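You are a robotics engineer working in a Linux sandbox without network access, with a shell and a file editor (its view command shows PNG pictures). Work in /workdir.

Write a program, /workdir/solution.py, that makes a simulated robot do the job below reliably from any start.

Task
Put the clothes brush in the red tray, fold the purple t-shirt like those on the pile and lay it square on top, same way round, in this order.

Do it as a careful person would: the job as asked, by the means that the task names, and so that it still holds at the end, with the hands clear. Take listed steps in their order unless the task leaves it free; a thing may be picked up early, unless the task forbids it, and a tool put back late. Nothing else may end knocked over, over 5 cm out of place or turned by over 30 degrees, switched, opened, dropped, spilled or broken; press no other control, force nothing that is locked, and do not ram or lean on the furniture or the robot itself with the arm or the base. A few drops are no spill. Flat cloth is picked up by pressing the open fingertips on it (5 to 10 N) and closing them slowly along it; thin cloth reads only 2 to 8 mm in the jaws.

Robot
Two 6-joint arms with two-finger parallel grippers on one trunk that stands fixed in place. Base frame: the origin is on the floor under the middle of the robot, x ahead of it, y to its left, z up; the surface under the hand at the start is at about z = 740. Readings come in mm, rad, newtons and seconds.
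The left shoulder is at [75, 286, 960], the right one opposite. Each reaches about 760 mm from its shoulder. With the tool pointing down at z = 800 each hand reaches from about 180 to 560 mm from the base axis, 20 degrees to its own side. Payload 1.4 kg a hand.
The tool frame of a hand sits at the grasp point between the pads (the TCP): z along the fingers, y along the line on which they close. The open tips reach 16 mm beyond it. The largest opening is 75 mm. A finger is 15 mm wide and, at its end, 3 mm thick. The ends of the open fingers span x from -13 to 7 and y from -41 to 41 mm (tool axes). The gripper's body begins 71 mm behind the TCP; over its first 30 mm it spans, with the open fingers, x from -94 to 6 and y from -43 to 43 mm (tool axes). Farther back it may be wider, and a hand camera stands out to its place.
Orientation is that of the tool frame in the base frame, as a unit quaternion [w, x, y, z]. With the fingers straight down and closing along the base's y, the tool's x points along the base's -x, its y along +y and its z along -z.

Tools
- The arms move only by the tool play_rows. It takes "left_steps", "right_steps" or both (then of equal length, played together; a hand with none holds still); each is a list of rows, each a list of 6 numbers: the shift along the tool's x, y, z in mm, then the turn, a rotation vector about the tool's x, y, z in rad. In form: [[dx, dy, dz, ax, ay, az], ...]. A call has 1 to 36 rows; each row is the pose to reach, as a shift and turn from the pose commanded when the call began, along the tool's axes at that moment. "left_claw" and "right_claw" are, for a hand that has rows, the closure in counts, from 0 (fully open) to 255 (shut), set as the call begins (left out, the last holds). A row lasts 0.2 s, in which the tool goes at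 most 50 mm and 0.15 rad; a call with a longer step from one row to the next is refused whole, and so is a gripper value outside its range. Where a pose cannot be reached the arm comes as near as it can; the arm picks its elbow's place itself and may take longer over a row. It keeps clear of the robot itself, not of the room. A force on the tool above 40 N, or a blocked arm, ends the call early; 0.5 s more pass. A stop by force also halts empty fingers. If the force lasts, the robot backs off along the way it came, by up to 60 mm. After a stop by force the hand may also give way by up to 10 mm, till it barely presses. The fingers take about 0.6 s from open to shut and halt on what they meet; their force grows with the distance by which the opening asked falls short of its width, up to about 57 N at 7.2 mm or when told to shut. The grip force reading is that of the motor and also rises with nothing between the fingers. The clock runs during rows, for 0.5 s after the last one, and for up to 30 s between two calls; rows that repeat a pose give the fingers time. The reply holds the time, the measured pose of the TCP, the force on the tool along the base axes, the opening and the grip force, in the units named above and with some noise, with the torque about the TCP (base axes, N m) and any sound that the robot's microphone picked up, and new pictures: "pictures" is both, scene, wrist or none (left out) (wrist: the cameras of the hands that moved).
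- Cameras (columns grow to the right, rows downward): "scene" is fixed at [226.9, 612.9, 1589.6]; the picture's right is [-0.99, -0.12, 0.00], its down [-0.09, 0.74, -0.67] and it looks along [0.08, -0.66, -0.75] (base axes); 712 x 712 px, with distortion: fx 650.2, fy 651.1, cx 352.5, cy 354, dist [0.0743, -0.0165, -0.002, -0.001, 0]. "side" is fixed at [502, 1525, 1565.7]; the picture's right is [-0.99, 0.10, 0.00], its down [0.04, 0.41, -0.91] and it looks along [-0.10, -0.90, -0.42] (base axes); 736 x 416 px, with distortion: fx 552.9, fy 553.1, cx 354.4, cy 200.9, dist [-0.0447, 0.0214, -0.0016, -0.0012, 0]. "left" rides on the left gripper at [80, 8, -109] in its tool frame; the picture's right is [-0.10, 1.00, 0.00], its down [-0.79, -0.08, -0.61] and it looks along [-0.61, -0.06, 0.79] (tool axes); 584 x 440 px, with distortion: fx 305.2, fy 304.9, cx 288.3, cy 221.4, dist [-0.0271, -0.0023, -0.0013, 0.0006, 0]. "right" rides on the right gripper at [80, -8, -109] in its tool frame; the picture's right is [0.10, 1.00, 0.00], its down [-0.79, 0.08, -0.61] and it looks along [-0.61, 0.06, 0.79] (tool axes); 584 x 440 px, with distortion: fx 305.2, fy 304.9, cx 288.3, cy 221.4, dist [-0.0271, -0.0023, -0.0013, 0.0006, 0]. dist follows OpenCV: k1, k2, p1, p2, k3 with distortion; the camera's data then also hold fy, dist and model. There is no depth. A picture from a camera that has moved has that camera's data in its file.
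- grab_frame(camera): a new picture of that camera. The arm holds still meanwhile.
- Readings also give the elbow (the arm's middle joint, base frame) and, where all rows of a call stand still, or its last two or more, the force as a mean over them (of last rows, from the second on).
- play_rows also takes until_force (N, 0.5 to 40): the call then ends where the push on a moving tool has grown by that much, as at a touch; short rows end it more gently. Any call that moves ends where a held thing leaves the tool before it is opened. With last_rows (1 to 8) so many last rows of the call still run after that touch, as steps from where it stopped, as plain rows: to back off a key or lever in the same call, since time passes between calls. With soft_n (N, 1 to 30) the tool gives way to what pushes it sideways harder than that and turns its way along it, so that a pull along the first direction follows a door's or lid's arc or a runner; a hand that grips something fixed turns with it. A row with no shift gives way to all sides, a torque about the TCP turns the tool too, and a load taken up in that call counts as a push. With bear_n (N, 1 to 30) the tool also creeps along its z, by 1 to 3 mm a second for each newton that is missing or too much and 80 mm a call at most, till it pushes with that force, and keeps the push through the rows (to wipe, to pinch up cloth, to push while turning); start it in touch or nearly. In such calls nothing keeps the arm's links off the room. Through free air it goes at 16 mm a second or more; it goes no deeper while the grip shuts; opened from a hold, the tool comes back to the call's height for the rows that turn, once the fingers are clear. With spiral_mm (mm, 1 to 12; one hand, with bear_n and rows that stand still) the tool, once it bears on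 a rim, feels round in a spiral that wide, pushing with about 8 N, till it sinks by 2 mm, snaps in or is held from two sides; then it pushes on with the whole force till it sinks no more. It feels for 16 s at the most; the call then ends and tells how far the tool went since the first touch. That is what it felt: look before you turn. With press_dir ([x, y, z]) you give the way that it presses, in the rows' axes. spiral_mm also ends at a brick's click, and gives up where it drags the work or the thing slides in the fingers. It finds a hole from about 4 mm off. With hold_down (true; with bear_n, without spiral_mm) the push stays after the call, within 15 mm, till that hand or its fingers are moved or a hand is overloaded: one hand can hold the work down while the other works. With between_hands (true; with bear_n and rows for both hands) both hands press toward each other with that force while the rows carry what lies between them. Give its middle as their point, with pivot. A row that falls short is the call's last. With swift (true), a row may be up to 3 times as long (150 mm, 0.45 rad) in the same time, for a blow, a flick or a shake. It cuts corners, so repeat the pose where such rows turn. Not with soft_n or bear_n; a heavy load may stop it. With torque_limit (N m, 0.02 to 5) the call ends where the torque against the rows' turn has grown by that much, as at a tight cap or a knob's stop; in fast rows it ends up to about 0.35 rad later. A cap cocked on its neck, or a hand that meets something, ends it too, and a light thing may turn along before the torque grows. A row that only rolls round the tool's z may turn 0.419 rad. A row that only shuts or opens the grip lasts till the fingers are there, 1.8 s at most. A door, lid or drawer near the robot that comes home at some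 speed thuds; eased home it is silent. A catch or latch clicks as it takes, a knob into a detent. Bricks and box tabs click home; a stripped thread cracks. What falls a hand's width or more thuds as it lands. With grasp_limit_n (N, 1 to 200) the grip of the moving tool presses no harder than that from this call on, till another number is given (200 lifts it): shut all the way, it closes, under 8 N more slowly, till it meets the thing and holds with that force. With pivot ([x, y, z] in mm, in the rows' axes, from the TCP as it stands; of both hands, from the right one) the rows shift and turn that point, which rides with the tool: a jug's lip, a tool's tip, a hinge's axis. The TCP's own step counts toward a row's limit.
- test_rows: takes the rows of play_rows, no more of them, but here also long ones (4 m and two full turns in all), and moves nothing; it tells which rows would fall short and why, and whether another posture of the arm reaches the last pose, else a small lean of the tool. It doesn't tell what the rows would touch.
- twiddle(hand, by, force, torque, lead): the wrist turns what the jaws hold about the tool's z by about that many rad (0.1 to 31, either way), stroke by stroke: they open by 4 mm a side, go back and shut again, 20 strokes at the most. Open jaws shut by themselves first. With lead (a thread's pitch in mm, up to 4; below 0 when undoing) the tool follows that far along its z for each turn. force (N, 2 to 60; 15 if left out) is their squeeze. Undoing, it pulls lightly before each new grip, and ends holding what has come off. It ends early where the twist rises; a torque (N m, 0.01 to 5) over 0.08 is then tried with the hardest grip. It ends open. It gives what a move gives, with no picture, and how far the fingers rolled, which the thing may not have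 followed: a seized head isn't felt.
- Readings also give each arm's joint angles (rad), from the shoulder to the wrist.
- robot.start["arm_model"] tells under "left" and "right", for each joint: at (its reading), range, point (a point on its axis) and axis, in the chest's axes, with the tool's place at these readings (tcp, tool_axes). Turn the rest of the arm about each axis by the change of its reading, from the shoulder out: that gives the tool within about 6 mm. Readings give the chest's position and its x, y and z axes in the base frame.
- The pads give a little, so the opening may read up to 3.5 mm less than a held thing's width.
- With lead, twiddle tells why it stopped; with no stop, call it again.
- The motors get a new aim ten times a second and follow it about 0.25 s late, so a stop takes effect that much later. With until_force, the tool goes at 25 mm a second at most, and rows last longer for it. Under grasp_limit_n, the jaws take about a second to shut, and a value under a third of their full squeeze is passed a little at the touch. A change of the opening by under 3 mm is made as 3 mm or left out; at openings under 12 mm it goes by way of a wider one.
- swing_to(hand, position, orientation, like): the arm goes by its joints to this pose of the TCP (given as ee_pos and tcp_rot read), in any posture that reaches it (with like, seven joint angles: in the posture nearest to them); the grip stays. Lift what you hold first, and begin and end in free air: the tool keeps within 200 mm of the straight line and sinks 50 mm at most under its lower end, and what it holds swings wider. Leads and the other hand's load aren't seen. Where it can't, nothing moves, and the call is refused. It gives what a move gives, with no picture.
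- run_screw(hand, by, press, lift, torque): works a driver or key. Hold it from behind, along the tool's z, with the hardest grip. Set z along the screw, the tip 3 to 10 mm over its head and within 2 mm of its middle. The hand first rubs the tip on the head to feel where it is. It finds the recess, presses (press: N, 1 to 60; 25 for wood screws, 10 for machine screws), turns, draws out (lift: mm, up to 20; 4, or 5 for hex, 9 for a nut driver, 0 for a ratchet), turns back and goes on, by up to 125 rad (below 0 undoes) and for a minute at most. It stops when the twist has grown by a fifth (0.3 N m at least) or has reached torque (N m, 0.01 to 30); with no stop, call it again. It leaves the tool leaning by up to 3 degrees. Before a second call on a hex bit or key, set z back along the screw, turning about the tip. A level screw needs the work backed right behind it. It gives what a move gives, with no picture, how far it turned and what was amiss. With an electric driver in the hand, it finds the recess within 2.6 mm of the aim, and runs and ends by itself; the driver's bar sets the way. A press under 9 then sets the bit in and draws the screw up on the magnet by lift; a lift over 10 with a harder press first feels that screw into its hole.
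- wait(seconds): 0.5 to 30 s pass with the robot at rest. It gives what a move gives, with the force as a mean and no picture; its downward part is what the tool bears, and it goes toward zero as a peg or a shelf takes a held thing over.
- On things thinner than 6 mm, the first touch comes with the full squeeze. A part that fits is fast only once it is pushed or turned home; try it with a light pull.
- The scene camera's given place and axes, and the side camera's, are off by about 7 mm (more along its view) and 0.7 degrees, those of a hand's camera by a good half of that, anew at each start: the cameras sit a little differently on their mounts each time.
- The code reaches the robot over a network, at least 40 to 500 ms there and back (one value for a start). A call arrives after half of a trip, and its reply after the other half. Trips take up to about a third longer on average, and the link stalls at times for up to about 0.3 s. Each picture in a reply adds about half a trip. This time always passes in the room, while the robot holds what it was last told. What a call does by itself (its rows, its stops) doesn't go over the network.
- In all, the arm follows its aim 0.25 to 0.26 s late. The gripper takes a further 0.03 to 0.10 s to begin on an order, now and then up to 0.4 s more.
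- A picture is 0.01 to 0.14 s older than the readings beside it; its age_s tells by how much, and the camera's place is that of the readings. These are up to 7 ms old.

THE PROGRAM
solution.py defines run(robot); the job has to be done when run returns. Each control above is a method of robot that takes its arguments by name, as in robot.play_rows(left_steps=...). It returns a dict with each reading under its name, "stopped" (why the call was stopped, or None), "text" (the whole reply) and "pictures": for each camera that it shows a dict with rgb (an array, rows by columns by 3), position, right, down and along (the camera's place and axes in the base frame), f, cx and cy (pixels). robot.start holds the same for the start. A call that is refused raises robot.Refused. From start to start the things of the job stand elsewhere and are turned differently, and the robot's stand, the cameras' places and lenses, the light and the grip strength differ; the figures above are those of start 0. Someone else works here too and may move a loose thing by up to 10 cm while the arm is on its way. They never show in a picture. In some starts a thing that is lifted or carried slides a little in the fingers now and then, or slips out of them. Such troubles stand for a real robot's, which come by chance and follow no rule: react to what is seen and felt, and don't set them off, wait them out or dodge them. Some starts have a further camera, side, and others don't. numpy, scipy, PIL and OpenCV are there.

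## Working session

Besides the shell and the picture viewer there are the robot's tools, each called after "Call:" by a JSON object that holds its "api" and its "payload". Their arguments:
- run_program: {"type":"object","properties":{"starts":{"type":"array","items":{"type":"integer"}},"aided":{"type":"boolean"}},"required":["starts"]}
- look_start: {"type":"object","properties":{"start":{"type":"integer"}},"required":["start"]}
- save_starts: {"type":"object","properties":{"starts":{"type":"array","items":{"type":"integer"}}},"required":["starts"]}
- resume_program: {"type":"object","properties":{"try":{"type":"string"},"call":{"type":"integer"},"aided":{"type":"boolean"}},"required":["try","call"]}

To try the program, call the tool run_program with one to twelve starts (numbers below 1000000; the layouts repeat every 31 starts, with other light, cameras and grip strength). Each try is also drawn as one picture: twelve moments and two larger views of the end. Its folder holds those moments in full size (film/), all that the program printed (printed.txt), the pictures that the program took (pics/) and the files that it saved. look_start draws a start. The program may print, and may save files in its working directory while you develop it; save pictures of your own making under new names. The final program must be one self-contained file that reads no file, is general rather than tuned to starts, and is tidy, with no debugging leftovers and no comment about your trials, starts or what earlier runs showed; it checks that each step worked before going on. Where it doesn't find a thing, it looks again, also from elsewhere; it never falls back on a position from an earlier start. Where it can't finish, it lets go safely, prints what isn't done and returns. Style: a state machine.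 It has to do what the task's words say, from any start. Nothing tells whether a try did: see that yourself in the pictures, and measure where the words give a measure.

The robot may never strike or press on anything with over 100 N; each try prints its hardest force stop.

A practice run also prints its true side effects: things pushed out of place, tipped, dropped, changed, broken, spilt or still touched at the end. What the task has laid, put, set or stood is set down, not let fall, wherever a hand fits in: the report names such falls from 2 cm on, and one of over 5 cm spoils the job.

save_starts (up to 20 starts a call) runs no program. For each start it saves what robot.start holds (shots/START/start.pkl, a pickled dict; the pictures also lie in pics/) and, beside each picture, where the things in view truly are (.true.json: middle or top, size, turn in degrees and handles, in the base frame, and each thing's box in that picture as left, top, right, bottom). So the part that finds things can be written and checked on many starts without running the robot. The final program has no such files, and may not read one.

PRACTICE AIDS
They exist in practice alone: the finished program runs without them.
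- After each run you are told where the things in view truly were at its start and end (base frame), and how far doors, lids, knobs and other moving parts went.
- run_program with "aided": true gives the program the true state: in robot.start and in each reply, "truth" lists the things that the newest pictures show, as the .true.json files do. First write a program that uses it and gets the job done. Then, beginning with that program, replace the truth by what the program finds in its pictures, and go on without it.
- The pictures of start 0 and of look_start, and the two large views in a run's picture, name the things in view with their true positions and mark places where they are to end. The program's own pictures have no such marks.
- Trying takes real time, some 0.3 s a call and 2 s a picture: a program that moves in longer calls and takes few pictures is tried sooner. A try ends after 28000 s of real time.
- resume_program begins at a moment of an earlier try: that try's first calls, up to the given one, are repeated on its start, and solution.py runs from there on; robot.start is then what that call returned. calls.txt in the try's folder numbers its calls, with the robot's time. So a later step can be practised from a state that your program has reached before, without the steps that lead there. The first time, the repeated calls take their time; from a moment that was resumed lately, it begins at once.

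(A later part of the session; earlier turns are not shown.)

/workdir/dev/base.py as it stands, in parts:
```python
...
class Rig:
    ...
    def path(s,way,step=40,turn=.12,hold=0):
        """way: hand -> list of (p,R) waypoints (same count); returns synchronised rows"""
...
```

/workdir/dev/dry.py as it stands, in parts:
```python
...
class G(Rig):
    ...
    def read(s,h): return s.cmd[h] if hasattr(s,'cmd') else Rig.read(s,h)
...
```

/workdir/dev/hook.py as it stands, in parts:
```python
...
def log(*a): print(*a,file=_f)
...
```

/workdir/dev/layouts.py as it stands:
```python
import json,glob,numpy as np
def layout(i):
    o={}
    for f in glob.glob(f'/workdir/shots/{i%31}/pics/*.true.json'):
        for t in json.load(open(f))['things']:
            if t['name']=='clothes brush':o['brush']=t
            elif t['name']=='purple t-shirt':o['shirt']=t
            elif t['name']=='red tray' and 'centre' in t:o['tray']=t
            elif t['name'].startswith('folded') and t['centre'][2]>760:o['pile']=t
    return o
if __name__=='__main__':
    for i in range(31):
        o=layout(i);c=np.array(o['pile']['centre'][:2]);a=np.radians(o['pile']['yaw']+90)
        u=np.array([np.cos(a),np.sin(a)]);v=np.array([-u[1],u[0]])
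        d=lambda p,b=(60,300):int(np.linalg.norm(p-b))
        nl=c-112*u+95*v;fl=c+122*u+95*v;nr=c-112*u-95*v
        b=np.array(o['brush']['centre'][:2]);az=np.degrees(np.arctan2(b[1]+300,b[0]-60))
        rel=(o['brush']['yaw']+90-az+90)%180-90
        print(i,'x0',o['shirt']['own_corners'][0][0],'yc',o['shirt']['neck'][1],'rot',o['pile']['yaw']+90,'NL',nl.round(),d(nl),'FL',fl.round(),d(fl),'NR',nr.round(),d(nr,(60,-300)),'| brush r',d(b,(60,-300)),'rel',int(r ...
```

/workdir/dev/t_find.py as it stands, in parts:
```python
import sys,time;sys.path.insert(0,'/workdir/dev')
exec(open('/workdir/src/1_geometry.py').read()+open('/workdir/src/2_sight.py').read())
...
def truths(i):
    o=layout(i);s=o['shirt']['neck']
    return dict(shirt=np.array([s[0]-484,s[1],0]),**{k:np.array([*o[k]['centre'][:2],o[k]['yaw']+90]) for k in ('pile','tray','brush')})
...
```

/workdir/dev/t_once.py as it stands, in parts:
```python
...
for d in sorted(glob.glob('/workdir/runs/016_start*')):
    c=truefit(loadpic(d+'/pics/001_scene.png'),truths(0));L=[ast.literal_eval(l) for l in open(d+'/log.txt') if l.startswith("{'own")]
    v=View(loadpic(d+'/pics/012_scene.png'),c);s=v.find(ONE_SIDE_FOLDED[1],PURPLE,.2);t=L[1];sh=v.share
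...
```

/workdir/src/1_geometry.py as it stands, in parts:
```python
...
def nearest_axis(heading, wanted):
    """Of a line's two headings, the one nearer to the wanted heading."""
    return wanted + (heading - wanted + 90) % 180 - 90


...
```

```bash
cd /workdir; cat > dev/t_cal2.py <<'E'
import sys,re,glob
sys.path.insert(0,'/workdir/dev')
from t_find import *
np.set_printoptions(precision=0,suppress=True,linewidth=200)
for d in sorted(glob.glob(f'/workdir/runs/{sys.argv[1]}_start*')):
    n=int(d.split('start')[1]);T=truths(n);L=open(d+'/log.txt').read()
    a=L.index('calib ');out=[]
    for k in ('brush','tray','pile','shirt'):
        m=re.search(r"find \['%s'\] \[([^\]]*)\] ([\d.]+)"%k,L[a:])
        if m:s=np.array(m[1].split(),float)-T[k];s[2]=nearest_axis(s[2],0);out.append(f'{k} {s} {m[2]}')
    print(n,*out,'touches',len(re.findall('\ntouch',L)),re.findall(r'array\(\[([^\]]*)\]',L[a:].split('\n')[0]))
E
python3 dev/t_cal2.py 020; grep -h "^touch" runs/020_start{1,2,10}/log.txt; awk '/STATE find_brush/{f=1} /STATE find_flat/{exit} f' runs/020_start1/log.txt | cut -c1-190 | grep -v "truth \(red\|shirt\|folded\)" | grep -v "find \['\(tray\|shirt\|pile\)" | grep -v "park<" | head -150
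```

```text
0 brush [-1.  7.  1.] 1.0 tray [ 1. -1.  0.] 1.0 pile [-3.  4. -1.] 1.0 shirt [ 1.  2. -0.] 0.98 touches 4 ['-0.4, -1.4, -2.3', '0.9, 1. , 0.2']
1 brush [-4. 17.  1.] 1.0 tray [-0.  2.  0.] 1.0 pile [-4. 18. -1.] 1.0 shirt [-2. 11.  0.] 0.72 touches 4 ['-3. ,  1.9,  0.3', ' 2.9, -1.8, -5.1']
10 brush [ 1.  4. -2.] 1.0 tray [ 5. 11. -0.] 1.0 pile [ 1.  9. -1.] 0.96 shirt [ 4. 12. -1.] 0.93 touches 4 ['-4. , -2.8, -3.3', ' 3.3,  1.9, -3.7']
14 brush [ 2. 10.  2.] 1.0 tray [-7. -5.  1.] 1.0 pile [ 5.  6. -0.] 1.0 shirt [-2. -3.  1.] 0.99 touches 4 [' 2.1, -4.4,  5.1', '-1.2,  1.7,  5.9']
18 brush [-0.  6. -1.] 1.0 tray [-0. -3.  0.] 1.0 pile [ 4.  7. -1.] 1.0 shirt [1. 0. 0.] 0.72 touches 4 ['-0.8,  1.4, -3.4', ' 0.8, -1. ,  0.1']
2 brush [-3. 15.  2.] 1.0 tray [-2. -5.  0.] 1.0 pile [ 4. 14.  0.] 0.98 shirt [-2. -1.  0.] 0.64 touches 4 ['-1.2, -0.4, -3.2', ' 1.3, -0.8, -1.1']
22 brush [ 2. -1.  0.] 1.0 tray [-0. -5.  0.] 1.0 pile [ 5. -3. -1.] 1.0 shirt [ 2. -7.  0.] 0.85 touches 5 ['-0.1,  0.4, -0.8', '0.2, 0.2, 0.3']
24 brush [-5. -2. -1.] 1.0 tray [-2.  4. -1.] 1.0 pile [-7. -0.  1.] 0.99 shirt [-1.  1.  0.] 0.87 touches 6 ['-0.3,  5.3,  2.8', '-0. , -6.5, -3.1']
25 brush [ 1. -3. -0.] 1.0 tray [ 1. -5.  0.] 1.0 pile [ 3. -3. -4.] 0.99 shirt [ 0. -8.  0.] 1.0 touches 4 [' 0.5, -2.8,  1.1', '-0.6,  4. ,  2.3']
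28 brush [-1.  4. -0.] 1.0 tray [ 0.  6. -0.] 1.0 pile [-2.  6. -1.] 1.0 shirt [ 1.  8. -1.] 1.0 touches 4 [' 1.9, -2.9,  3.7', '-1.4,  2.9,  0.8']
30 brush [-2.  2.  0.] 1.0 tray [-3. -1.  0.] 1.0 pile [-1.  0. -0.] 0.88 shirt [-0.  2. -1.] 1.0 touches 4 [' 1.1, -0.2, -3.2', '-1. , -0.5,  1.7']
8 brush [ 1. -3.  0.] 1.0 tray [ 1. -5. -0.] 1.0 pile [ 2. -1. -2.] 1.0 shirt [ 2. -4.  0.] 1.0 touches 4 [' 0.5, -0.9,  1.8', '-0.4,  1.6,  0.1']
touch ('left', array([322.2, 210.7])) 0.27377515745047276 [342.1 457.7]
touch ('left', array([522.2, 230.6])) 0.3737751574504955 [214.1 471.6]
touch ('right', array([322.1,  30.7])) -3.7832726777184007 [336.2 367.2]
touch ('right', array([522. ,  10.6])) -6.344133716964961 [215.7 365.8]
touch ('left', array([322.3,  30.5])) -3.0334534636572243 [310.8 399.3]
touch ('left', array([522. ,  52.8])) -3.322872663251246 [166.8 432. ]
touch ('right', array([ 324.4, -149.5])) -0.8832726777184234 [284.3 329.5]
touch ('right', array([ 524.6, -167.2])) -1.2832726777184007 [163.7 344. ]
touch ('left', array([323.1,  98.5])) -5.23345346365727 [364.3 392.1]
touch ('left', array([523.2, 117.9])) -1.32622484254955 [270.5 445.1]
touch ('right', array([322.5, -81.5])) -4.083272677718469 [316.9 347.8]
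touch ('right', array([ 522.5, -102.1])) -3.3832726777184234 [226.3 372.1]
STATE find_brush 28.3 cpu 1.1
    right tip [  84.2 -573.2  903.7] off [ 0.4 -1.5 -0.6] lag [0. 0. 0.] rot [ 0.1 -0.2  0.3] F [0.1, -2.0, 1.8] w 0.0 37.5
find ['brush'] [ 620.9 -327.8   33.7] 1.0
   truth clothes brush [625.0, -345.0, 757.0] 213.0 0
STATE pass_brush 33.7 cpu 1.2
[15] move<travel<take_brush<pass_brush rows=19 t=38.3 real=5 stop=None
    right tip [ 625.6 -323.3  798.9] off [-0.8  0.9 -3.5] lag [0. 0. 0.] rot [ 0.1  0.3 -0.4] F [-9.3, 1.1, -1.5] w 74.9 0.0
has_moved ('brush',) False
[16] move<take_brush<pass_brush<g rows=3 t=39.6 real=2 stop=None
    right tip [ 639.  -327.1  771.1] off [12.6 -2.9 18.8] lag [ 0.8 -0.9  1.7] rot [-0.5 -2.6 -0.3] F [1.5, 0.1, 2.0] w 74.9 0.3
TROUBLE pass_brush a finger came down on the brush
STATE let_go 39.6 cpu 1.3
[17] move<let_go<g<<module> rows=5 t=41.2 real=2 stop=None
    right tip [ 633.  -326.7  867. ] off [ 5.9 -1.6 -8.4] lag [ 0.8 -0.9  1.7] rot [0. 0. 0.] F [-5.7, 1.0, -0.3] w 74.9 0.1
    > right hand out of reach, approached as far as the arm can: row 5 (row 5: the arm can't take that pose from this posture; short by 24.0 mm and 0.0 rad)
    right tip [  85.5 -576.3  907.5] off [ 1.7 -4.6  3.2] lag [0. 0. 0.] rot [0.  2.  0.9] F [0.5, -0.6, 1.0] w 74.9 0.0
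STATE find_brush 46.2 cpu 1.3
find ['brush'] [ 622.6 -325.5   32.3] 1.0
   truth clothes brush [627.0, -343.0, 757.0] 212.0 0
STATE pass_brush 46.2 cpu 1.6
[19] move<travel<take_brush<pass_brush rows=19 t=51.0 real=5 stop=None
    right tip [ 627.2 -322.   802.5] off [-1.   0.   0.1] lag [0. 0. 0.] rot [-0.   0.2 -0.2] F [0.8, -0.2, -1.3] w 74.9 0.0
has_moved ('brush',) False
[20] move<take_brush<pass_brush<g rows=3 t=52.3 real=1 stop=None
    right tip [ 637.5 -326.5  765.5] off [ 9.4 -4.5 13.1] lag [ 1.  -0.  -0.1] rot [-0.5 -1.9 -0.4] F [0.2, 0.3, 1.7] w 74.9 0.1
TROUBLE pass_brush a finger came down on the brush
STATE let_go 52.3 cpu 1.7
[21] move<let_go<g<<module> rows=5 t=53.8 real=2 stop=None
    right tip [ 622.6 -323.9  839.5] off [ -6.5  -1.8 -35.9] lag [ 1.  -0.  -0.1] rot [0. 0. 0.] F [-0.6, -0.6, -1.0] w 74.9 0.0
    > right hand out of reach, approached as far as the arm can: row 5 (row 5: the arm can't take that pose from this posture; short by 23.0 mm and 0.0 rad)
    right tip [  91.1 -572.3  896.2] off [ 7.3 -0.5 -8. ] lag [0. 0. 0.] rot [-0.2 -2.2  0.7] F [0.7, -1.2, 0.1] w 74.9 0.0
STATE find_brush 58.8 cpu 1.8
find ['brush'] [ 616.4 -309.1   33.6] 1.0
   truth clothes brush [621.0, -326.0, 757.0] 213.0 0
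STATE pass_brush 58.8 cpu 2.0
[23] move<travel<take_brush<pass_brush rows=19 t=63.5 real=5 stop=None
    right tip [ 621.5 -309.1  804.4] off [-0.3 -3.6  2. ] lag [0. 0. 0.] rot [-0.2 -0.2 -0.6] F [-10.1, 2.0, -0.5] w 74.9 0.0
has_moved ('brush',) False
[24] move<take_brush<pass_brush<g rows=3 t=64.8 real=2 stop=None
    right tip [ 632.9 -307.5  770.1] off [11.1 -2.1 17.8] lag [ 0.3  3.6 -1. ] rot [-0.6 -2.6 -0.4] F [2.4, -0.2, 1.9] w 74.9 0.2
TROUBLE pass_brush a finger came down on the brush
STATE let_go 64.8 cpu 2.1
[25] move<let_go<g<<module> rows=5 t=66.4 real=2 stop=None
    right tip [ 625.8 -302.   877. ] off [ 3.7 -0.1  1.6] lag [ 0.3  3.6 -1. ] rot [-0.4 -1.  -0.1] F [-2.7, 1.4, -0.1] w 74.9 0.1
    right tip [  88.4 -573.3  905.6] off [ 4.6 -1.5  1.3] lag [0. 0. 0.] rot [-0.1 -0.2  0.6] F [0.5, -1.9, 0.7] w 74.9 0.1
STATE find_brush 70.6 cpu 2.1
find ['brush'] [ 618.5 -304.8   33.1] 1.0
   truth clothes brush [623.0, -322.0, 757.0] 213.0 0
STATE pass_brush 70.6 cpu 2.4
[27] move<travel<take_brush<pass_brush rows=19 t=75.4 real=5 stop=None
    right tip [ 623.  -301.8  802.2] off [-0.9 -0.5 -0.1] lag [0. 0. 0.] rot [ 0.1 -0.2 -0.2] F [-4.0, 0.3, -0.9] w 74.9 0.1
has_moved ('brush',) False
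[28] move<take_brush<pass_brush<g rows=3 t=76.7 real=1 stop=None
    right tip [ 636.4 -302.7  770.5] off [12.5 -1.4 18.1] lag [0.9 0.5 0.1] rot [-0.3 -2.6 -0.3] F [1.5, 0.5, 2.6] w 74.9 0.6
TROUBLE pass_brush a finger came down on the brush
STATE let_go 76.7 cpu 2.5
[29] move<let_go<g<<module> rows=5 t=78.3 real=2 stop=None
    right tip [ 627.2 -302.2  870.9] off [ 2.4 -1.4 -4.5] lag [0.9 0.5 0.1] rot [-0.2 -1.  -0.2] F [-3.4, 0.0, -0.2] w 74.9 0.0
    > right hand out of reach, approached as far as the arm can: row 5 (row 5: the arm can't take that pose from this posture; short by 9.0 mm and 0.0 rad)
    right tip [  83.4 -574.1  895.1] off [-0.3 -2.4 -9.2] lag [0. 0. 0.] rot [-0.1 -0.2  0.6] F [0.3, -2.2, -0.2] w 74.9 0.1
STATE find_brush 83.3 cpu 2.5
find ['brush'] [ 624.2 -303.9   32.7] 1.0
   truth clothes brush [629.0, -321.0, 757.0] 213.0 0
STATE pass_brush 83.3 cpu 2.7
[31] move<travel<take_brush<pass_brush rows=19 t=87.9 real=5 stop=None
    right tip [ 629.6 -300.9  802.7] off [-0.1 -0.5  0.3] lag [0. 0. 0.] rot [-0.3  0.2 -0.4] F [-9.1, 1.1, -0.9] w 74.9 0.2
has_moved ('brush',) False
[32] move<take_brush<pass_brush<g rows=3 t=89.3 real=2 stop=None
    right tip [ 639.7 -301.   768.7] off [10.  -0.6 16.3] lag [ 0.1  0.5 -0.1] rot [-0.9 -2.3 -0.4] F [6.4, -0.2, 0.2] w 74.9 0.3
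TROUBLE pass_brush a finger came down on the brush
STATE let_go 89.3 cpu 2.8
[33] move<let_go<g<<module> rows=5 t=90.9 real=2 stop=None
    right tip [ 632.2 -300.9  862.4] off [  2.5  -1.1 -13. ] lag [ 0.1  0.5 -0.1] rot [0. 0. 0.] F [-3.8, -0.5, 0.4] w 74.9 0.0
    > right hand out of reach, approached as far as the arm can: row 5 (row 5: the arm can't take that pose from this posture; short by 21.0 mm and 0.0 rad)
    right tip [  84.7 -575.2  904.1] off [ 1.  -3.5 -0.1] lag [0. 0. 0.] rot [0.6 0.9 0.8] F [0.9, -3.4, 0.1] w 74.9 0.1
STATE find_brush 95.9 cpu 2.8
find ['brush'] [ 620.9 -285.8   32.5] 1.0
   truth clothes brush [625.0, -302.0, 757.0] 212.0 0
STATE pass_brush 95.9 cpu 3.0
[35] move<travel<take_brush<pass_brush rows=19 t=100.5 real=5 stop=None
    right tip [ 628.7 -283.6  803.9] off [ 2.3 -1.2  1.5] lag [0. 0. 0.] rot [ 0.1 -0.6 -0.3] F [-6.4, 0.0, 0.9] w 74.9 0.0
has_moved ('brush',) False
[36] move<take_brush<pass_brush<g rows=3 t=101.8 real=2 stop=None
    right tip [ 630.2 -285.1  757. ] off [ 3.8 -2.8  4.6] lag [-2.3  1.2 -0.8] rot [-0.5 -1.3 -0.3] F [-4.9, -0.3, 1.3] w 74.9 0.0
[37] move<shift<settle<take_brush rows=1 t=102.6 real=1 stop=None
    right tip [ 619.7 -280.5  742.1] off [ -6.7   1.9 -10.3] lag [-6.1  4.  -5.4] rot [-0.4  0.3 -0.2] F [3.3, 0.0, -0.5] w 74.9 0.0
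[38] grip<take_brush<pass_brush<g rows=1 t=104.3 real=3 stop=None
    right tip [ 617.9 -278.3  743. ] off [-8.5  4.  -9.4] lag [-6.1  4.  -5.4] rot [-0.3  0.9 -0.1] F [-1.8, -0.4, 0.1] w 33.4 50.3
[39] move<shift<pass_brush<g rows=5 t=105.9 real=3 stop=None
    right tip [ 615.5 -278.9  798.1] off [-10.9   3.4 -16.3] lag [-6.1  4.  -5.4] rot [-0.3  1.4 -0.2] F [-0.5, -0.8, -0.9] w 33.4 50.6
[40] move<pass_brush<g<<module> rows=16 t=108.6 real=8 stop=stopped in row 11 (right hand): the held thing left the tool; the commanded pose is now the measured one
    right tip [470.2 -42.5 818.2] off [104.3 -65.2   1.8] lag [-6.1  4.  10.9] rot [0. 0. 0.] F [2.7, 0.6, 1.5] w 0.0 34.9
    > stopped in row 11 (right hand): the held thing left the tool; the commanded pose is now the measured one
TROUBLE pass_brush the move was stopped: stopped in row 11 (right hand): the held thing left the tool; the commanded pose is now the measured one
STATE let_go 108.6 cpu 3.1
[41] move<let_go<g<<module> rows=3 t=109.8 real=2 stop=None
    right tip [461.6 -40.4 880.6] off [-8.6  2.1  5.3] lag [-6.1  4.  10.9] rot [-0.1  0.3  0.1] F [-0.7, -1.5, -0.8] w 0.0 35.1
    right tip [  83.8 -574.7  904.6] off [-0.  -2.9  0.3] lag [0. 0. 0.] rot [-0.2  0.   0.1] F [-0.1, 0.0, 0.4] w 0.0 34.9
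STATE find_brush 115.3 cpu 3.2
find ['brush'] [503.8 -52.   34. ] 0.51
   truth clothes brush [506.0, -64.0, 763.0] 216.0 72
STATE pass_brush 115.3 cpu 3.5
[43] move<travel<take_brush<pass_brush rows=22 t=120.8 real=6 stop=None
    right tip [504.6 -49.1 802.8] off [-2.   1.1  1.5] lag [0. 0. 0.] rot [ 0.3 -0.3 -0.1] F [3.9, 2.2, 0.3] w 74.9 0.1
has_moved ('brush',) False
[44] move<take_brush<pass_brush<g rows=3 t=122.2 real=1 stop=None
    right tip [507.5 -49.3 754.8] off [1.  0.9 3.5] lag [ 2.  -1.1 -0.7] rot [ 0.1 -0.2 -0.1] F [0.5, 0.1, 0.4] w 74.9 0.2
[45] move<shift<settle<take_brush rows=1 t=122.9 real=1 stop=None
    right tip [506.6 -50.6 750.2] off [ 0.1 -0.4 -1.2] lag [ 1.  -2.  -4.2] rot [ 0.1 -0.1 -0. ] F [0.6, 1.9, 0.0] w 74.9 0.1
[46] grip<take_brush<pass_brush<g rows=1 t=124.1 real=7 stop=None
    right tip [506.  -51.4 746. ] off [-0.5 -1.2 -5.4] lag [ 1.  -2.  -4.2] rot [ 0.1 -0.1  0.1] F [1.9, 0.7, 1.1] w 33.4 50.6
[47] move<shift<pass_brush<g rows=3 t=125.3 real=6 stop=None
    right tip [502.6 -53.9 774.1] off [ -4.   -3.7 -12.2] lag [ 1.  -2.  -4.2] rot [-0.4  0.7  0. ] F [-6.2, -3.2, -0.5] w 33.4 50.7
[48] move<pass_brush<g<<module> rows=6 t=127.1 real=3 stop=None
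    right tip [362.   17.4 791.5] off [-1.  -4.   3.2] lag [ 1. -2.  8.] rot [-0.5  0.6 -0.3] F [3.9, 3.6, -1.0] w 33.4 50.6
[49] move<set_brush_down<pass_brush<g rows=5 t=128.7 real=5 stop=None
    right tip [364.8  24.3 746.6] off [1.8 2.9 2.6] lag [2. 2. 0.] rot [ 0.   0.1 -0. ] F [-4.0, -4.0, 2.3] w 33.4 51.0
[50] grip<set_brush_down<pass_brush<g rows=1 t=129.7 real=9 stop=None
    right tip [365.3  24.5 746.9] off [2.3 3.1 2.9] lag [2. 2. 0.] rot [ 0.2  0.  -0. ] F [0.0, -0.1, 0.8] w 62.4 0.1
[51] move<shift<set_brush_down<pass_brush rows=5 t=131.2 real=4 stop=None
    right tip [363.8  22.  869.3] off [ 0.8  0.6 -4.7] lag [2. 2. 0.] rot [-0.3  0.4  0.1] F [0.6, -0.4, -2.2] w 62.4 0.1
STATE find_brush 131.2 cpu 3.6
    right tip [  83.1 -571.1  904.8] off [-0.7  0.6  0.5] lag [0. 0. 0.] rot [-0.   0.4  0. ] F [0.4, -1.7, 1.2] w 62.4 0.1
find ['brush'] None 0.5
[53] move<travel<other_views<look rows=11 t=139.0 real=3 stop=None
    right tip [ 353.5 -380.6 1023.9] off [-0.3 -1.9 -0.7] lag [0. 0. 0.] rot [ 0.1 -0.2 -0.2] F [0.7, -0.4, 1.0] w 62.4 0.0
find ['brush'] None 0.6
[54] move<travel<other_views<look rows=6 t=140.8 real=2 stop=None
    right tip [ 355.3 -220.7 1025.3] off [1.5 0.6 0.7] lag [0. 0. 0.] rot [ 0.1  0.1 -0.1] F [1.4, 0.3, 0.7] w 62.4 0.1
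find ['brush'] [383.1  29.2  28.1] 0.98
    right tip [  84.6 -573.3  904.4] off [ 0.8 -1.6  0.1] lag [0. 0. 0.] rot [-0.1  0.3  0.4] F [-0.5, -0.3, 1.8] w 62.4 0.0
   truth clothes brush [359.0, 17.0, 764.0] 209.0 74
STATE brush_to_tray 144.0 cpu 4.0
[56] move<travel<take_brush<brush_to_tray rows=20 t=148.8 real=6 stop=None
    left tip [379.1  30.7 801.4] off [-4.   1.5 -1.6] lag [0. 0. 0.] rot [ 0.2  0.2 -0.1] F [-2.3, 2.1, 0.0] w 74.9 0.0
has_moved ('brush',) False
[57] move<take_brush<brush_to_tray<g rows=3 t=150.1 real=1 stop=None
    left tip [386.1  27.4 755.6] off [ 3.1 -1.8  2.6] lag [ 4.  -1.5  0.8] rot [-0.1 -0.3  0.1] F [1.1, -1.4, 1.5] w 74.9 0.0
[58] move<shift<settle<take_brush rows=1 t=150.8 real=3 stop=None
    left tip [381.5  30.1 750.4] off [-1.5  0.9 -2.6] lag [ 0.9  0.3 -1.8] rot [0.1 0.  0. ] F [1.5, -2.2, -0.1] w 74.9 0.1
[59] grip<take_brush<brush_to_tray<g rows=1 t=152.0 real=7 stop=None
    left tip [380.6  30.  750.5] off [-2.5  0.8 -2.5] lag [ 0.9  0.3 -1.8] rot [ 0.2  0.2 -0.1] F [-0.4, 1.0, 0.7] w 33.4 51.2
[60] move<shift<brush_to_tray<g rows=3 t=153.2 real=5 stop=None
    left tip [380.4  31.7 786.8] off [-2.7  2.5 -8.2] lag [ 0.9  0.3 -1.8] rot [ 0.4  0.6 -0.1] F [-0.6, 0.2, -1.8] w 33.4 51.1
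[61] move<brush_to_tray<g<<module> rows=18 t=157.4 real=9 stop=None
    left tip [315.3 446.1 796.3] off [ 0.6 -0.7  3.8] lag [0.9 0.3 6.3] rot [0.1 0.5 0.2] F [2.3, 0.2, 0.3] w 33.4 51.1
has_moved ('tray',) False
[62] move<set_brush_down<brush_to_tray<g rows=5 t=159.1 real=3 stop=None
    left tip [314.8 448.  751.3] off [-0.   1.2  2.8] lag [0.3 1.  0. ] rot [0.5 0.  0.2] F [0.3, -0.6, 2.1] w 33.4 51.2
[63] grip<set_brush_down<brush_to_tray<g rows=1 t=160.0 real=2 stop=None
```

```bash
cd /workdir; ls; ls src dev runs | head -150; wc -l src/*
```

```text
__pycache__
dev
pics
runs
shots
solution.py
src
start0
view
dev:
__pycache__
base.py
build.sh
counter
crop.py
dry.py
exp010.py
exp015.py
exp017.py
exp018.py
fake.py
fold.py
fold2.py
hook.py
kin.py
last.sh
layouts.py
logs.sh
mont.py
om.py
ortho.py
pk.sh
see.py
sub.py
summ.py
t_brush.py
t_cal.py
t_cal2.py
t_col.py
t_find.py
t_frame.py
t_ik.py
t_once.py
t_park.py
t_pile.py
t_pile2.py
t_tip.py
t_tip2.py
t_tip3.py
tab.py
zoom.py

runs:
003_start0
004_start0
004_start31
005_start0
005_start31
005_start62
006_start0
007_start0
008_start0
009_start0
009_start124
009_start155
009_start186
009_start217
009_start248
009_start279
009_start31
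009_start310
009_start341
009_start62
009_start93
010_start0
010_start124
010_start155
010_start186
010_start217
010_start248
010_start279
010_start31
010_start310
010_start341
010_start62
010_start93
011_start124
011_start155
012_start0
012_start124
012_start31
012_start62
012_start93
013_start0
013_start124
013_start155
013_start186
013_start217
013_start248
013_start279
013_start31
013_start310
013_start341
013_start465
013_start62
014_start0
014_start124
014_start155
014_start186
014_start217
014_start248
014_start279
014_start31
014_start310
014_start341
014_start62
014_start93
015_start0
016_start0
016_start124
016_start155
016_start186
016_start217
016_start248
016_start279
016_start31
016_start310
016_start341
016_start62
016_start93
017_start0
017_start13
017_start22
017_start24
017_start25
017_start26
017_start29
017_start31
017_start5
017_start6
017_start7
017_start8
020_start0
020_start1
020_start10
020_start14
020_start18
020_start2
020_start22
020_start24
020_start25
020_start28
020_start30
020_start8

src:
1_geometry.py
2_sight.py
3_motion.py
  138 src/1_geometry.py
  228 src/2_sight.py
  157 src/3_motion.py
   55 src/4_brush.py
  126 src/5_cloth.py
  354 src/6_job.py
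 1058 total
```

```bash
cd /workdir; cat src/0* src/1_geometry.py src/2_sight.py
```

```text
"""Put the brush in the tray, fold the t-shirt and lay it square on the pile.

Lengths are in mm and angles in degrees, in the robot's base frame.
A pose is (position, rotation matrix) of a TCP; a spot is (x, y, heading) on the table.
"""
import itertools
import re

import cv2
import numpy as np
from scipy.optimize import least_squares
from scipy.spatial import cKDTree
from scipy.spatial.transform import Rotation

HANDS = ("left", "right")
SIDE = {"left": 1, "right": -1}
ARM_BASE = {"left": np.array([60.0, 300.0]), "right": np.array([60.0, -300.0])}
DOWN = np.diag([-1.0, 1.0, -1.0])
UP = np.array([0.0, 0.0, 1.0])
TIP = np.array([0.0, 0.0, 16.0])
HAND_CAMERA = np.array([80.0, 0.0, -109.0])
HAND_BODY = np.array([(x, y, z) for x in (6.0, -44, -94) for y in (-43, 0, 43) for z in (-71, -101)])

TABLE = 740.0
CLOTH = TABLE + 2
BRUSH_TOP = TABLE + 34
TRAY_FLOOR = TABLE + 4
PILE_TOP = TABLE + 41
PILE_LENGTH, PILE_WIDTH = 244.0, 215.0


class Trouble(Exception):
    """A step did not go as it should."""


# ---------------------------------------------------------------- geometry

def turn(axis, angle):
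    c, s = np.cos(np.radians(angle)), np.sin(np.radians(angle))
    return np.array({"x": [[1, 0, 0], [0, c, -s], [0, s, c]],
                     "y": [[c, 0, s], [0, 1, 0], [-s, 0, c]],
                     "z": [[c, -s, 0], [s, c, 0], [0, 0, 1]]}[axis])


def facing(heading, lean=0.0, roll=0.0):
    """Fingers down and closing across the heading, leaning ahead and rolled to the left."""
    return turn("z", heading) @ turn("x", roll) @ turn("y", -lean) @ DOWN


def bearing(vector):
    return float(np.degrees(np.arctan2(vector[1], vector[0])))


def azimuth(hand, point):
    return bearing(np.asarray(point)[:2] - ARM_BASE[hand])


def nearest_axis(heading, wanted):
    """Of a line's two headings, the one nearer to the wanted heading."""
    return wanted + (heading - wanted + 90) % 180 - 90


def at(spot, ahead=0.0, left=0.0):
    return spot[:2] + turn("z", spot[2])[:2, :2] @ [ahead, left]


def local(spot, points):
    return (np.asarray(points)[..., :2] - spot[:2]) @ turn("z", spot[2])[:2, :2]


def apart(a, b):
    return float(np.hypot(a[0] - b[0], a[1] - b[1]))


def tip_of(pose):
    return pose[0] + pose[1] @ TIP


def tips_at(point, height, rotation):
    """The pose with the finger ends over a point and their lowest edge at a height."""
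    return np.r_[point[:2], height + 7 * abs(rotation[2, 0])] - rotation @ TIP, rotation


def moved(pose, shift):
    return pose[0] + shift, pose[1]


def posture(hand, pose):
    """The arm at a pose: its leeway, and the places of its joints from the base to the wrist."""
    position, rotation = pose
    fingers = rotation[:, 2]
    wrist = position - rotation @ (44.1, 0, 166.4)
    outward, across, _ = turn("z", azimuth(hand, wrist)).T
    link = fingers - across * (fingers @ across)
    link /= np.linalg.norm(link)
    root = np.r_[ARM_BASE[hand], 960] + 20 * outward
    line = wrist - 73.9 * link - root
    upper, fore, span = 264.0, 252.2, np.linalg.norm(line)
    elbow = np.arccos(np.clip((upper ** 2 + fore ** 2 - span ** 2) / (2 * upper * fore), -1, 1))
    rise = np.arctan2(line[2], line @ outward) + np.arccos(
        np.clip((upper ** 2 + span ** 2 - fore ** 2) / (2 * upper * span), -1, 1))
    shoulder, bend = np.pi / 2 - rise, elbow - 0.2402
    pitch = rise + bend - np.pi - np.arctan2(link[2], link @ outward)
    sway = np.arcsin(np.clip(fingers @ across, -1, 1))
    hinge = np.cross(link, across)
    twist = np.arctan2(np.cross(hinge, rotation[:, 0]) @ fingers, -hinge @ rotation[:, 0])
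    limits = (2.059 - shoulder, shoulder + 1.536, bend - 0.035, 3.054 - bend,
              1.536 - abs(pitch), 1.536 - abs(sway), 2.059 - abs(twist))
    joints = [root - 100 * UP, root, root + upper * (np.cos(rise) * outward + np.sin(rise) * UP),
              root + line, wrist]
    return min((upper + fore - span) / 3, np.degrees(min(limits))), joints


def leeway(hand, pose, lifts=(0,)):
    """How far a pose lies inside the arm's range: degrees to a joint limit or spare reach / 3."""
    return min(posture(hand, moved(pose, lift * UP))[0] for lift in lifts)


def sight_clearance(eye, targets, hand, pose):
    """How far the lines of sight to the targets pass from the arm and the hand's body."""
    joints = posture(hand, pose)[1]
    links = np.concatenate([np.linspace(a, b, 7) for a, b in zip(joints, joints[1:])])
    body = pose[0] + np.r_[HAND_BODY, [HAND_CAMERA, (40, 0, -115)]] @ pose[1].T
    lines = np.atleast_2d(targets) - eye
    lines /= np.linalg.norm(lines, axis=1, keepdims=True)
    gaps = [np.linalg.norm(np.cross(points[:, None] - eye, lines), axis=2).min(0) for points in (links, body)]
    return np.minimum(gaps[0] - 55, gaps[1] - 25)


def over_pile(pile, points, margin):
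    return np.all(abs(local(pile, points)) < np.array([PILE_LENGTH, PILE_WIDTH]) / 2 + margin, axis=-1)


def hand_clear(pose, pile):
    """Whether the hand's body and camera stay off the table and the pile."""
    points = pose[0] + np.r_[HAND_BODY, [HAND_CAMERA]] @ pose[1].T
    points[-1, 2] -= 16
    return bool(np.all(points[:, 2] > np.where(over_pile(pile, points, 20), PILE_TOP + 10, TABLE + 16)))


# ---------------------------------------------------------------- sight

PURPLE, RED, WOOD = 43.0, -4.0, -57.0
WORK_AREA = np.array([[150.0, -780.0], [900.0, 640.0]])


def prism(length, width, corner, heights):
    """Vertices of an upright block with rounded corners."""
    ring = [np.array([np.sign(c) * (length / 2 - corner), np.sign(s) * (width / 2 - corner)])
            + corner * np.array([c, s])
            for c, s in ((np.cos(a), np.sin(a)) for a in np.radians(np.arange(11.25, 360, 22.5)))]
    return np.array([[*point, z] for z in heights for point in ring])


BRUSH = prism(130, 44, 20, (TABLE + 15, BRUSH_TOP + 1))
TRAY = prism(190, 110, 0, (TABLE, TABLE + 28))
PILE = prism(227, 201, 38, (TABLE + 8, PILE_TOP - 3)) + (-1.6, -0.7, 0)
FINGERS = np.array([(x, side * y, z) for xs, y, z in (((6, -6), 2, 16), ((7, -34), 11, -29))
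                    for x in xs for side in (1, -1)], float)
NECK = 484.0
HALF_SHIRT = [(0, 182), (293, 183), (279, 219), (378, 280), (388, 273), (460, 146),
              (490, 74), (502, 59), (488, 38), (NECK, 0)]
HALF_STRIP = [(0, 108), (440, 96), (480, 90)] + HALF_SHIRT[-4:]


def garment(left, right):
    """A flat outline from its two halves, each given from the hem to the neck."""
    return np.array([(u, v, CLOTH) for u, v in left] + [(u, -v, CLOTH) for u, v in right[-2::-1]])


SHIRT = garment(HALF_SHIRT, HALF_SHIRT)
ONE_SIDE_FOLDED = {1: garment(HALF_STRIP, HALF_SHIRT), -1: garment(HALF_SHIRT, HALF_STRIP)}
STRIP = garment(HALF_STRIP, HALF_STRIP)


def evenly(polygon):
    """Points 4 mm apart along a polygon's edge."""
    ring = np.r_[polygon, polygon[:1]]
    run = np.r_[0, np.cumsum(np.linalg.norm(np.diff(ring, axis=0), axis=1))]
    marks = np.arange(0, min(run[-1], 8000), 4.0)
    return np.c_[np.interp(marks, run, ring[:, 0]), np.interp(marks, run, ring[:, 1])]


def gaps_to(polygon, points):
    """Distance of each point from the edge of a polygon."""
    edges = np.roll(polygon, -1, axis=0) - polygon
    offsets = points[:, None] - polygon
    share = np.clip((offsets * edges).sum(2) / ((edges ** 2).sum(1) + 1e-9), 0, 1)
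    return np.linalg.norm(offsets - share[..., None] * edges, axis=2).min(1)


class View:
    """A picture with its camera, corrected by a shift (mm) and a rotation vector (rad)."""

    def __init__(self, picture, correction):
        self.picture = picture
        self.eye = np.asarray(picture["position"]) + correction[:3]
        self.axes = Rotation.from_rotvec(correction[3:]).apply(
            np.array([picture["right"], picture["down"], picture["along"]]))
        self.lens = np.array([[picture["f"], 0, picture["cx"]],
                              [0, picture.get("fy", picture["f"]), picture["cy"]], [0, 0, 1.0]])
        self.distortion = np.asarray(picture.get("dist", np.zeros(5)), float)
        self.tint = None

    def pixels(self, points):
        seen = (np.reshape(points, (-1, 3)) - self.eye) @ self.axes.T
        flat = cv2.projectPoints(seen, np.zeros(3), np.zeros(3), self.lens, self.distortion)[0]
        return flat.reshape(*np.shape(points)[:-1], 2)

    def onto(self, pixels, height):
        """Where the rays through these pixels meet a level plane."""
        flat = cv2.undistortPoints(np.reshape(pixels, (-1, 1, 2)).astype(float),
                                   self.lens, self.distortion)[:, 0]
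        rays = np.c_[flat, np.ones(len(flat))] @ self.axes
        return self.eye[:2] + rays[:, :2] * (height - self.eye[2]) / np.minimum(rays[:, 2:], -1e-3)

    def sample(self, layer, points):
        where = self.pixels(points).astype(np.float32)
        return cv2.remap(layer, where[..., 0], where[..., 1], cv2.INTER_LINEAR)

    def strength(self, hue):
        """How strongly each pixel has this hue, taking the table's colour as grey."""
        if self.tint is None:
            light = np.log(cv2.GaussianBlur(self.picture["rgb"].astype(np.float32), (0, 0), 0.7) + 6)
            light[..., ::2] -= light[..., 1:2]
            grid = np.stack(np.meshgrid(np.arange(200, 800, 15.0), np.arange(-650, 550, 15.0), TABLE), -1)
            table = self.sample(light, grid[:, :, 0]).reshape(-1, 3)
            table = table[table[:, 1] > 1]
            grey = np.median(table[table[:, 1] > np.median(table[:, 1])], axis=0)
            self.tint = (light - grey)[..., ::2]
        axes = turn("z", hue)[:2, :2].astype(np.float32)
        along, aside = np.moveaxis(self.tint @ axes, -1, 0)
        return along * (abs(aside) < 0.4 * along)

    def outlines(self, hue, height):
        """The outlines of this hue in the work area, as points 4 mm apart at a height."""
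        mask = (self.strength(hue) > 0.22).astype(np.uint8)
        mask = cv2.morphologyEx(mask, cv2.MORPH_OPEN, np.ones((3, 3), np.uint8))
        mask = cv2.resize(mask, None, fx=2, fy=2, interpolation=cv2.INTER_NEAREST)
        found = []
        for contour in cv2.findContours(mask, cv2.RETR_EXTERNAL, cv2.CHAIN_APPROX_NONE)[0]:
            if len(contour) < 100:
                continue
            points = self.onto(contour[:, 0] / 2 - 0.25, height)
            points = cv2.blur(np.r_[points[-4:], points, points[:4]], (1, 9))[4:-4]
            middle = points.mean(0)
            if np.all(middle > WORK_AREA[0]) and np.all(middle < WORK_AREA[1]):
                found.append(evenly(points))
        return found

    def silhouette(self, shape, spot, height):
        """The outline that a shape at a spot shows, cast onto a level plane."""
        points = shape @ turn("z", spot[2]).T + [spot[0], spot[1], 0]
        scale = (self.eye[2] - height) / (self.eye[2] - points[:, 2:])
        cast = self.eye[:2] + (points[:, :2] - self.eye[:2]) * scale
        if np.ptp(shape[:, 2]) == 0:
            return cast
        return cast[cv2.convexHull(cast.astype(np.float32), returnPoints=False)[:, 0]]

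    def in_frame(self, points, height):
        where = self.pixels(np.c_[points, np.full(len(points), height)])
        return np.all((where > 3) & (where < np.array(self.picture["rgb"].shape[1::-1]) - 4), axis=1)

    def match(self, shape, outline, height, guess):
        """Fit a shape to an outline; gives the spot and the share of its edge that bears it out."""
        spot = np.asarray(guess, float)
        for slack in (15.0, 3.0):
            spot = spot + least_squares(
                lambda step: gaps_to(self.silhouette(shape, spot + step, height), outline), np.zeros(3),
                loss="cauchy", f_scale=slack, xtol=1e-2, ftol=1e-3, max_nfev=25).x
        edge = evenly(self.silhouette(shape, spot, height))
        shown = edge[self.in_frame(edge, height)]
        met = cKDTree(outline).query(shown)[0] < (12 if shape is PILE else 7)
        return spot, met.sum() / max(len(shown), 0.55 * len(edge))

    def find(self, shape, hue, need, hint=None):
        """The spot of a thing of known shape and hue, or None if too little of its edge shows."""
        height = shape[:, 2].mean()
        full = cv2.contourArea(cv2.convexHull(shape[:, :2].astype(np.float32)))
        best, self.share = None, need
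        for outline in self.outlines(hue, height):
            moments = cv2.moments(outline.astype(np.float32))
            guesses = [] if hint is None or cKDTree(outline).query(hint[:2])[0] > 250 else [hint]
            whole = self.in_frame(outline, height)
            if 0.3 * full < moments["m00"] < 2.2 * full:
                middle = np.array([moments["m10"], moments["m01"]]) / moments["m00"]
                heading = bearing((moments["mu20"] - moments["mu02"], 2 * moments["mu11"])) / 2
                guess = np.r_[middle - 0.8 * shape[:, :2].mean(0), 0 if hue == PURPLE else heading]
                guesses.append(guess)
                if not whole.all():
                    guesses.append(guess + np.r_[0.5 * (outline[~whole].mean(0) - middle), 0])
            for guess in guesses if whole.sum() > 20 else ():
                spot, share = self.match(shape, outline[whole], height, guess)
                if share > self.share:
                    best, self.share = spot, share
        return best

    def section(self, strip, u):
        """The middle and the width of the folded strip at a distance u from its hem."""
        edge = local(strip, np.concatenate(self.outlines(PURPLE, CLOTH + 6)))
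        offsets = edge[(abs(edge[:, 0] - u) < 45) & (abs(edge[:, 1]) < 125), 1]
        if min(np.sum(offsets > 60), np.sum(offsets < -60)) < 8:
            raise Trouble("the edges of the folded shirt are not to be seen")
        left, right = np.median(offsets[offsets > 60]), np.median(offsets[offsets < -60])
        return np.r_[at(strip, u, (left + right) / 2), strip[2]], left - right

    def shows_shift(self, earlier, shape, hue, spot):
        """Whether the thing's hue shows near its spot where an earlier view had none."""
        height, ticks = shape[:, 2].mean(), np.arange(-260.0, 261.0, 4)
        middle = at(spot, *shape[:, :2].mean(0))
        grid = np.stack(np.meshgrid(middle[0] + ticks, middle[1] + ticks, height), -1)[:, :, 0]
        before = cv2.dilate(earlier.sample(earlier.strength(hue), grid), np.ones((5, 5), np.uint8))
        new = (self.sample(self.strength(hue), grid) > 0.3) & (before < 0.2)
        points = grid[cv2.erode(new.astype(np.uint8), np.ones((2, 2), np.uint8)) > 0][:, :2]
        edge = self.silhouette(shape, spot, height).astype(np.float32)
        outside = [-cv2.pointPolygonTest(edge, (float(x), float(y)), True) for x, y in points]
        return sum(6 < gap < 110 for gap in outside) > 12

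    def find_fingertips(self, pose):
        """The pixel of the shut fingers' end in front of the shirt, or None."""
        tip, search, size = tip_of(pose), 38, 17
        sight = (tip - self.eye) / np.linalg.norm(tip - self.eye)
        across = np.cross(sight, UP) / np.linalg.norm(np.cross(sight, UP))
        plane = np.array([across, np.cross(sight, across)])
        ticks = np.arange(-search - size, search + size + 1.0)
        purple = self.sample(self.strength(PURPLE), tip + np.stack(np.meshgrid(ticks, ticks), -1) @ plane)
        wedge = np.zeros((2 * size + 1,) * 2, np.float32)
        corners = (FINGERS - TIP) @ pose[1].T @ plane.T + size
        cv2.fillConvexPoly(wedge, cv2.convexHull(np.round(corners * 16).astype(np.int32)), 1.0, shift=4)
        if np.mean(purple > 0.3) < 0.2:
            return None
        cover = np.clip((0.9 - purple / np.median(purple[purple > 0.3])) / 0.35, 0, 1).astype(np.float32)
        misfit = cv2.matchTemplate(cover, cv2.GaussianBlur(wedge, (0, 0), 1.5), cv2.TM_SQDIFF) / wedge.size
        least, _, where, _ = cv2.minMaxLoc(misfit)
        self.share = least
        return self.pixels(tip + (np.array(where) - search) @ plane) if least < 0.04 else None


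def showing_pose(hand, point, eye):
    """A pose with the fingertips on the cloth, turned so that the camera sees them."""
    def merit(option):
        pose = option[0]
        return min(sight_clearance(eye, tip_of(pose), hand, pose)[0], 45) - option[1]

    options = [(tips_at(point, CLOTH, facing(azimuth(hand, point) + swing, lean, roll)),
                0.3 * (abs(lean) + abs(roll)) + 0.03 * abs(swing))
               for swing, lean, roll in itertools.product((-60, -30, 0, 30, 60), (-15, 0, 15, 30), (-24, -12, 0, 12, 24))]
    return max((option for option in options if leeway(hand, option[0], (-15, 80)) > 6
                and (option[0][0] + option[0][1] @ HAND_CAMERA)[0] > 200), key=merit)[0]


def reconcile(touches):
    """The camera's correction and each hand's level offset that best explain where fingertips were seen."""
    spread = np.r_[np.full(3, 6.0), np.full(3, np.radians(0.45)), np.full(4, 3.0)]

    def unpack(values):
        values = values * spread
        return values[:6], dict(zip(HANDS, values[6:].reshape(2, 2)))

    def misfit(values):
        correction, offsets = unpack(values)
        gaps = [View(picture, correction).onto(pixel, CLOTH)[0] - tip[:2] - offsets[hand]
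                for hand, picture, pixel, tip in touches]
        return np.r_[values, np.ravel(gaps) / 2.5]

    return unpack(least_squares(misfit, np.zeros(10), loss="soft_l1", f_scale=2).x)cat: 'src/0*': No such file or directory
```

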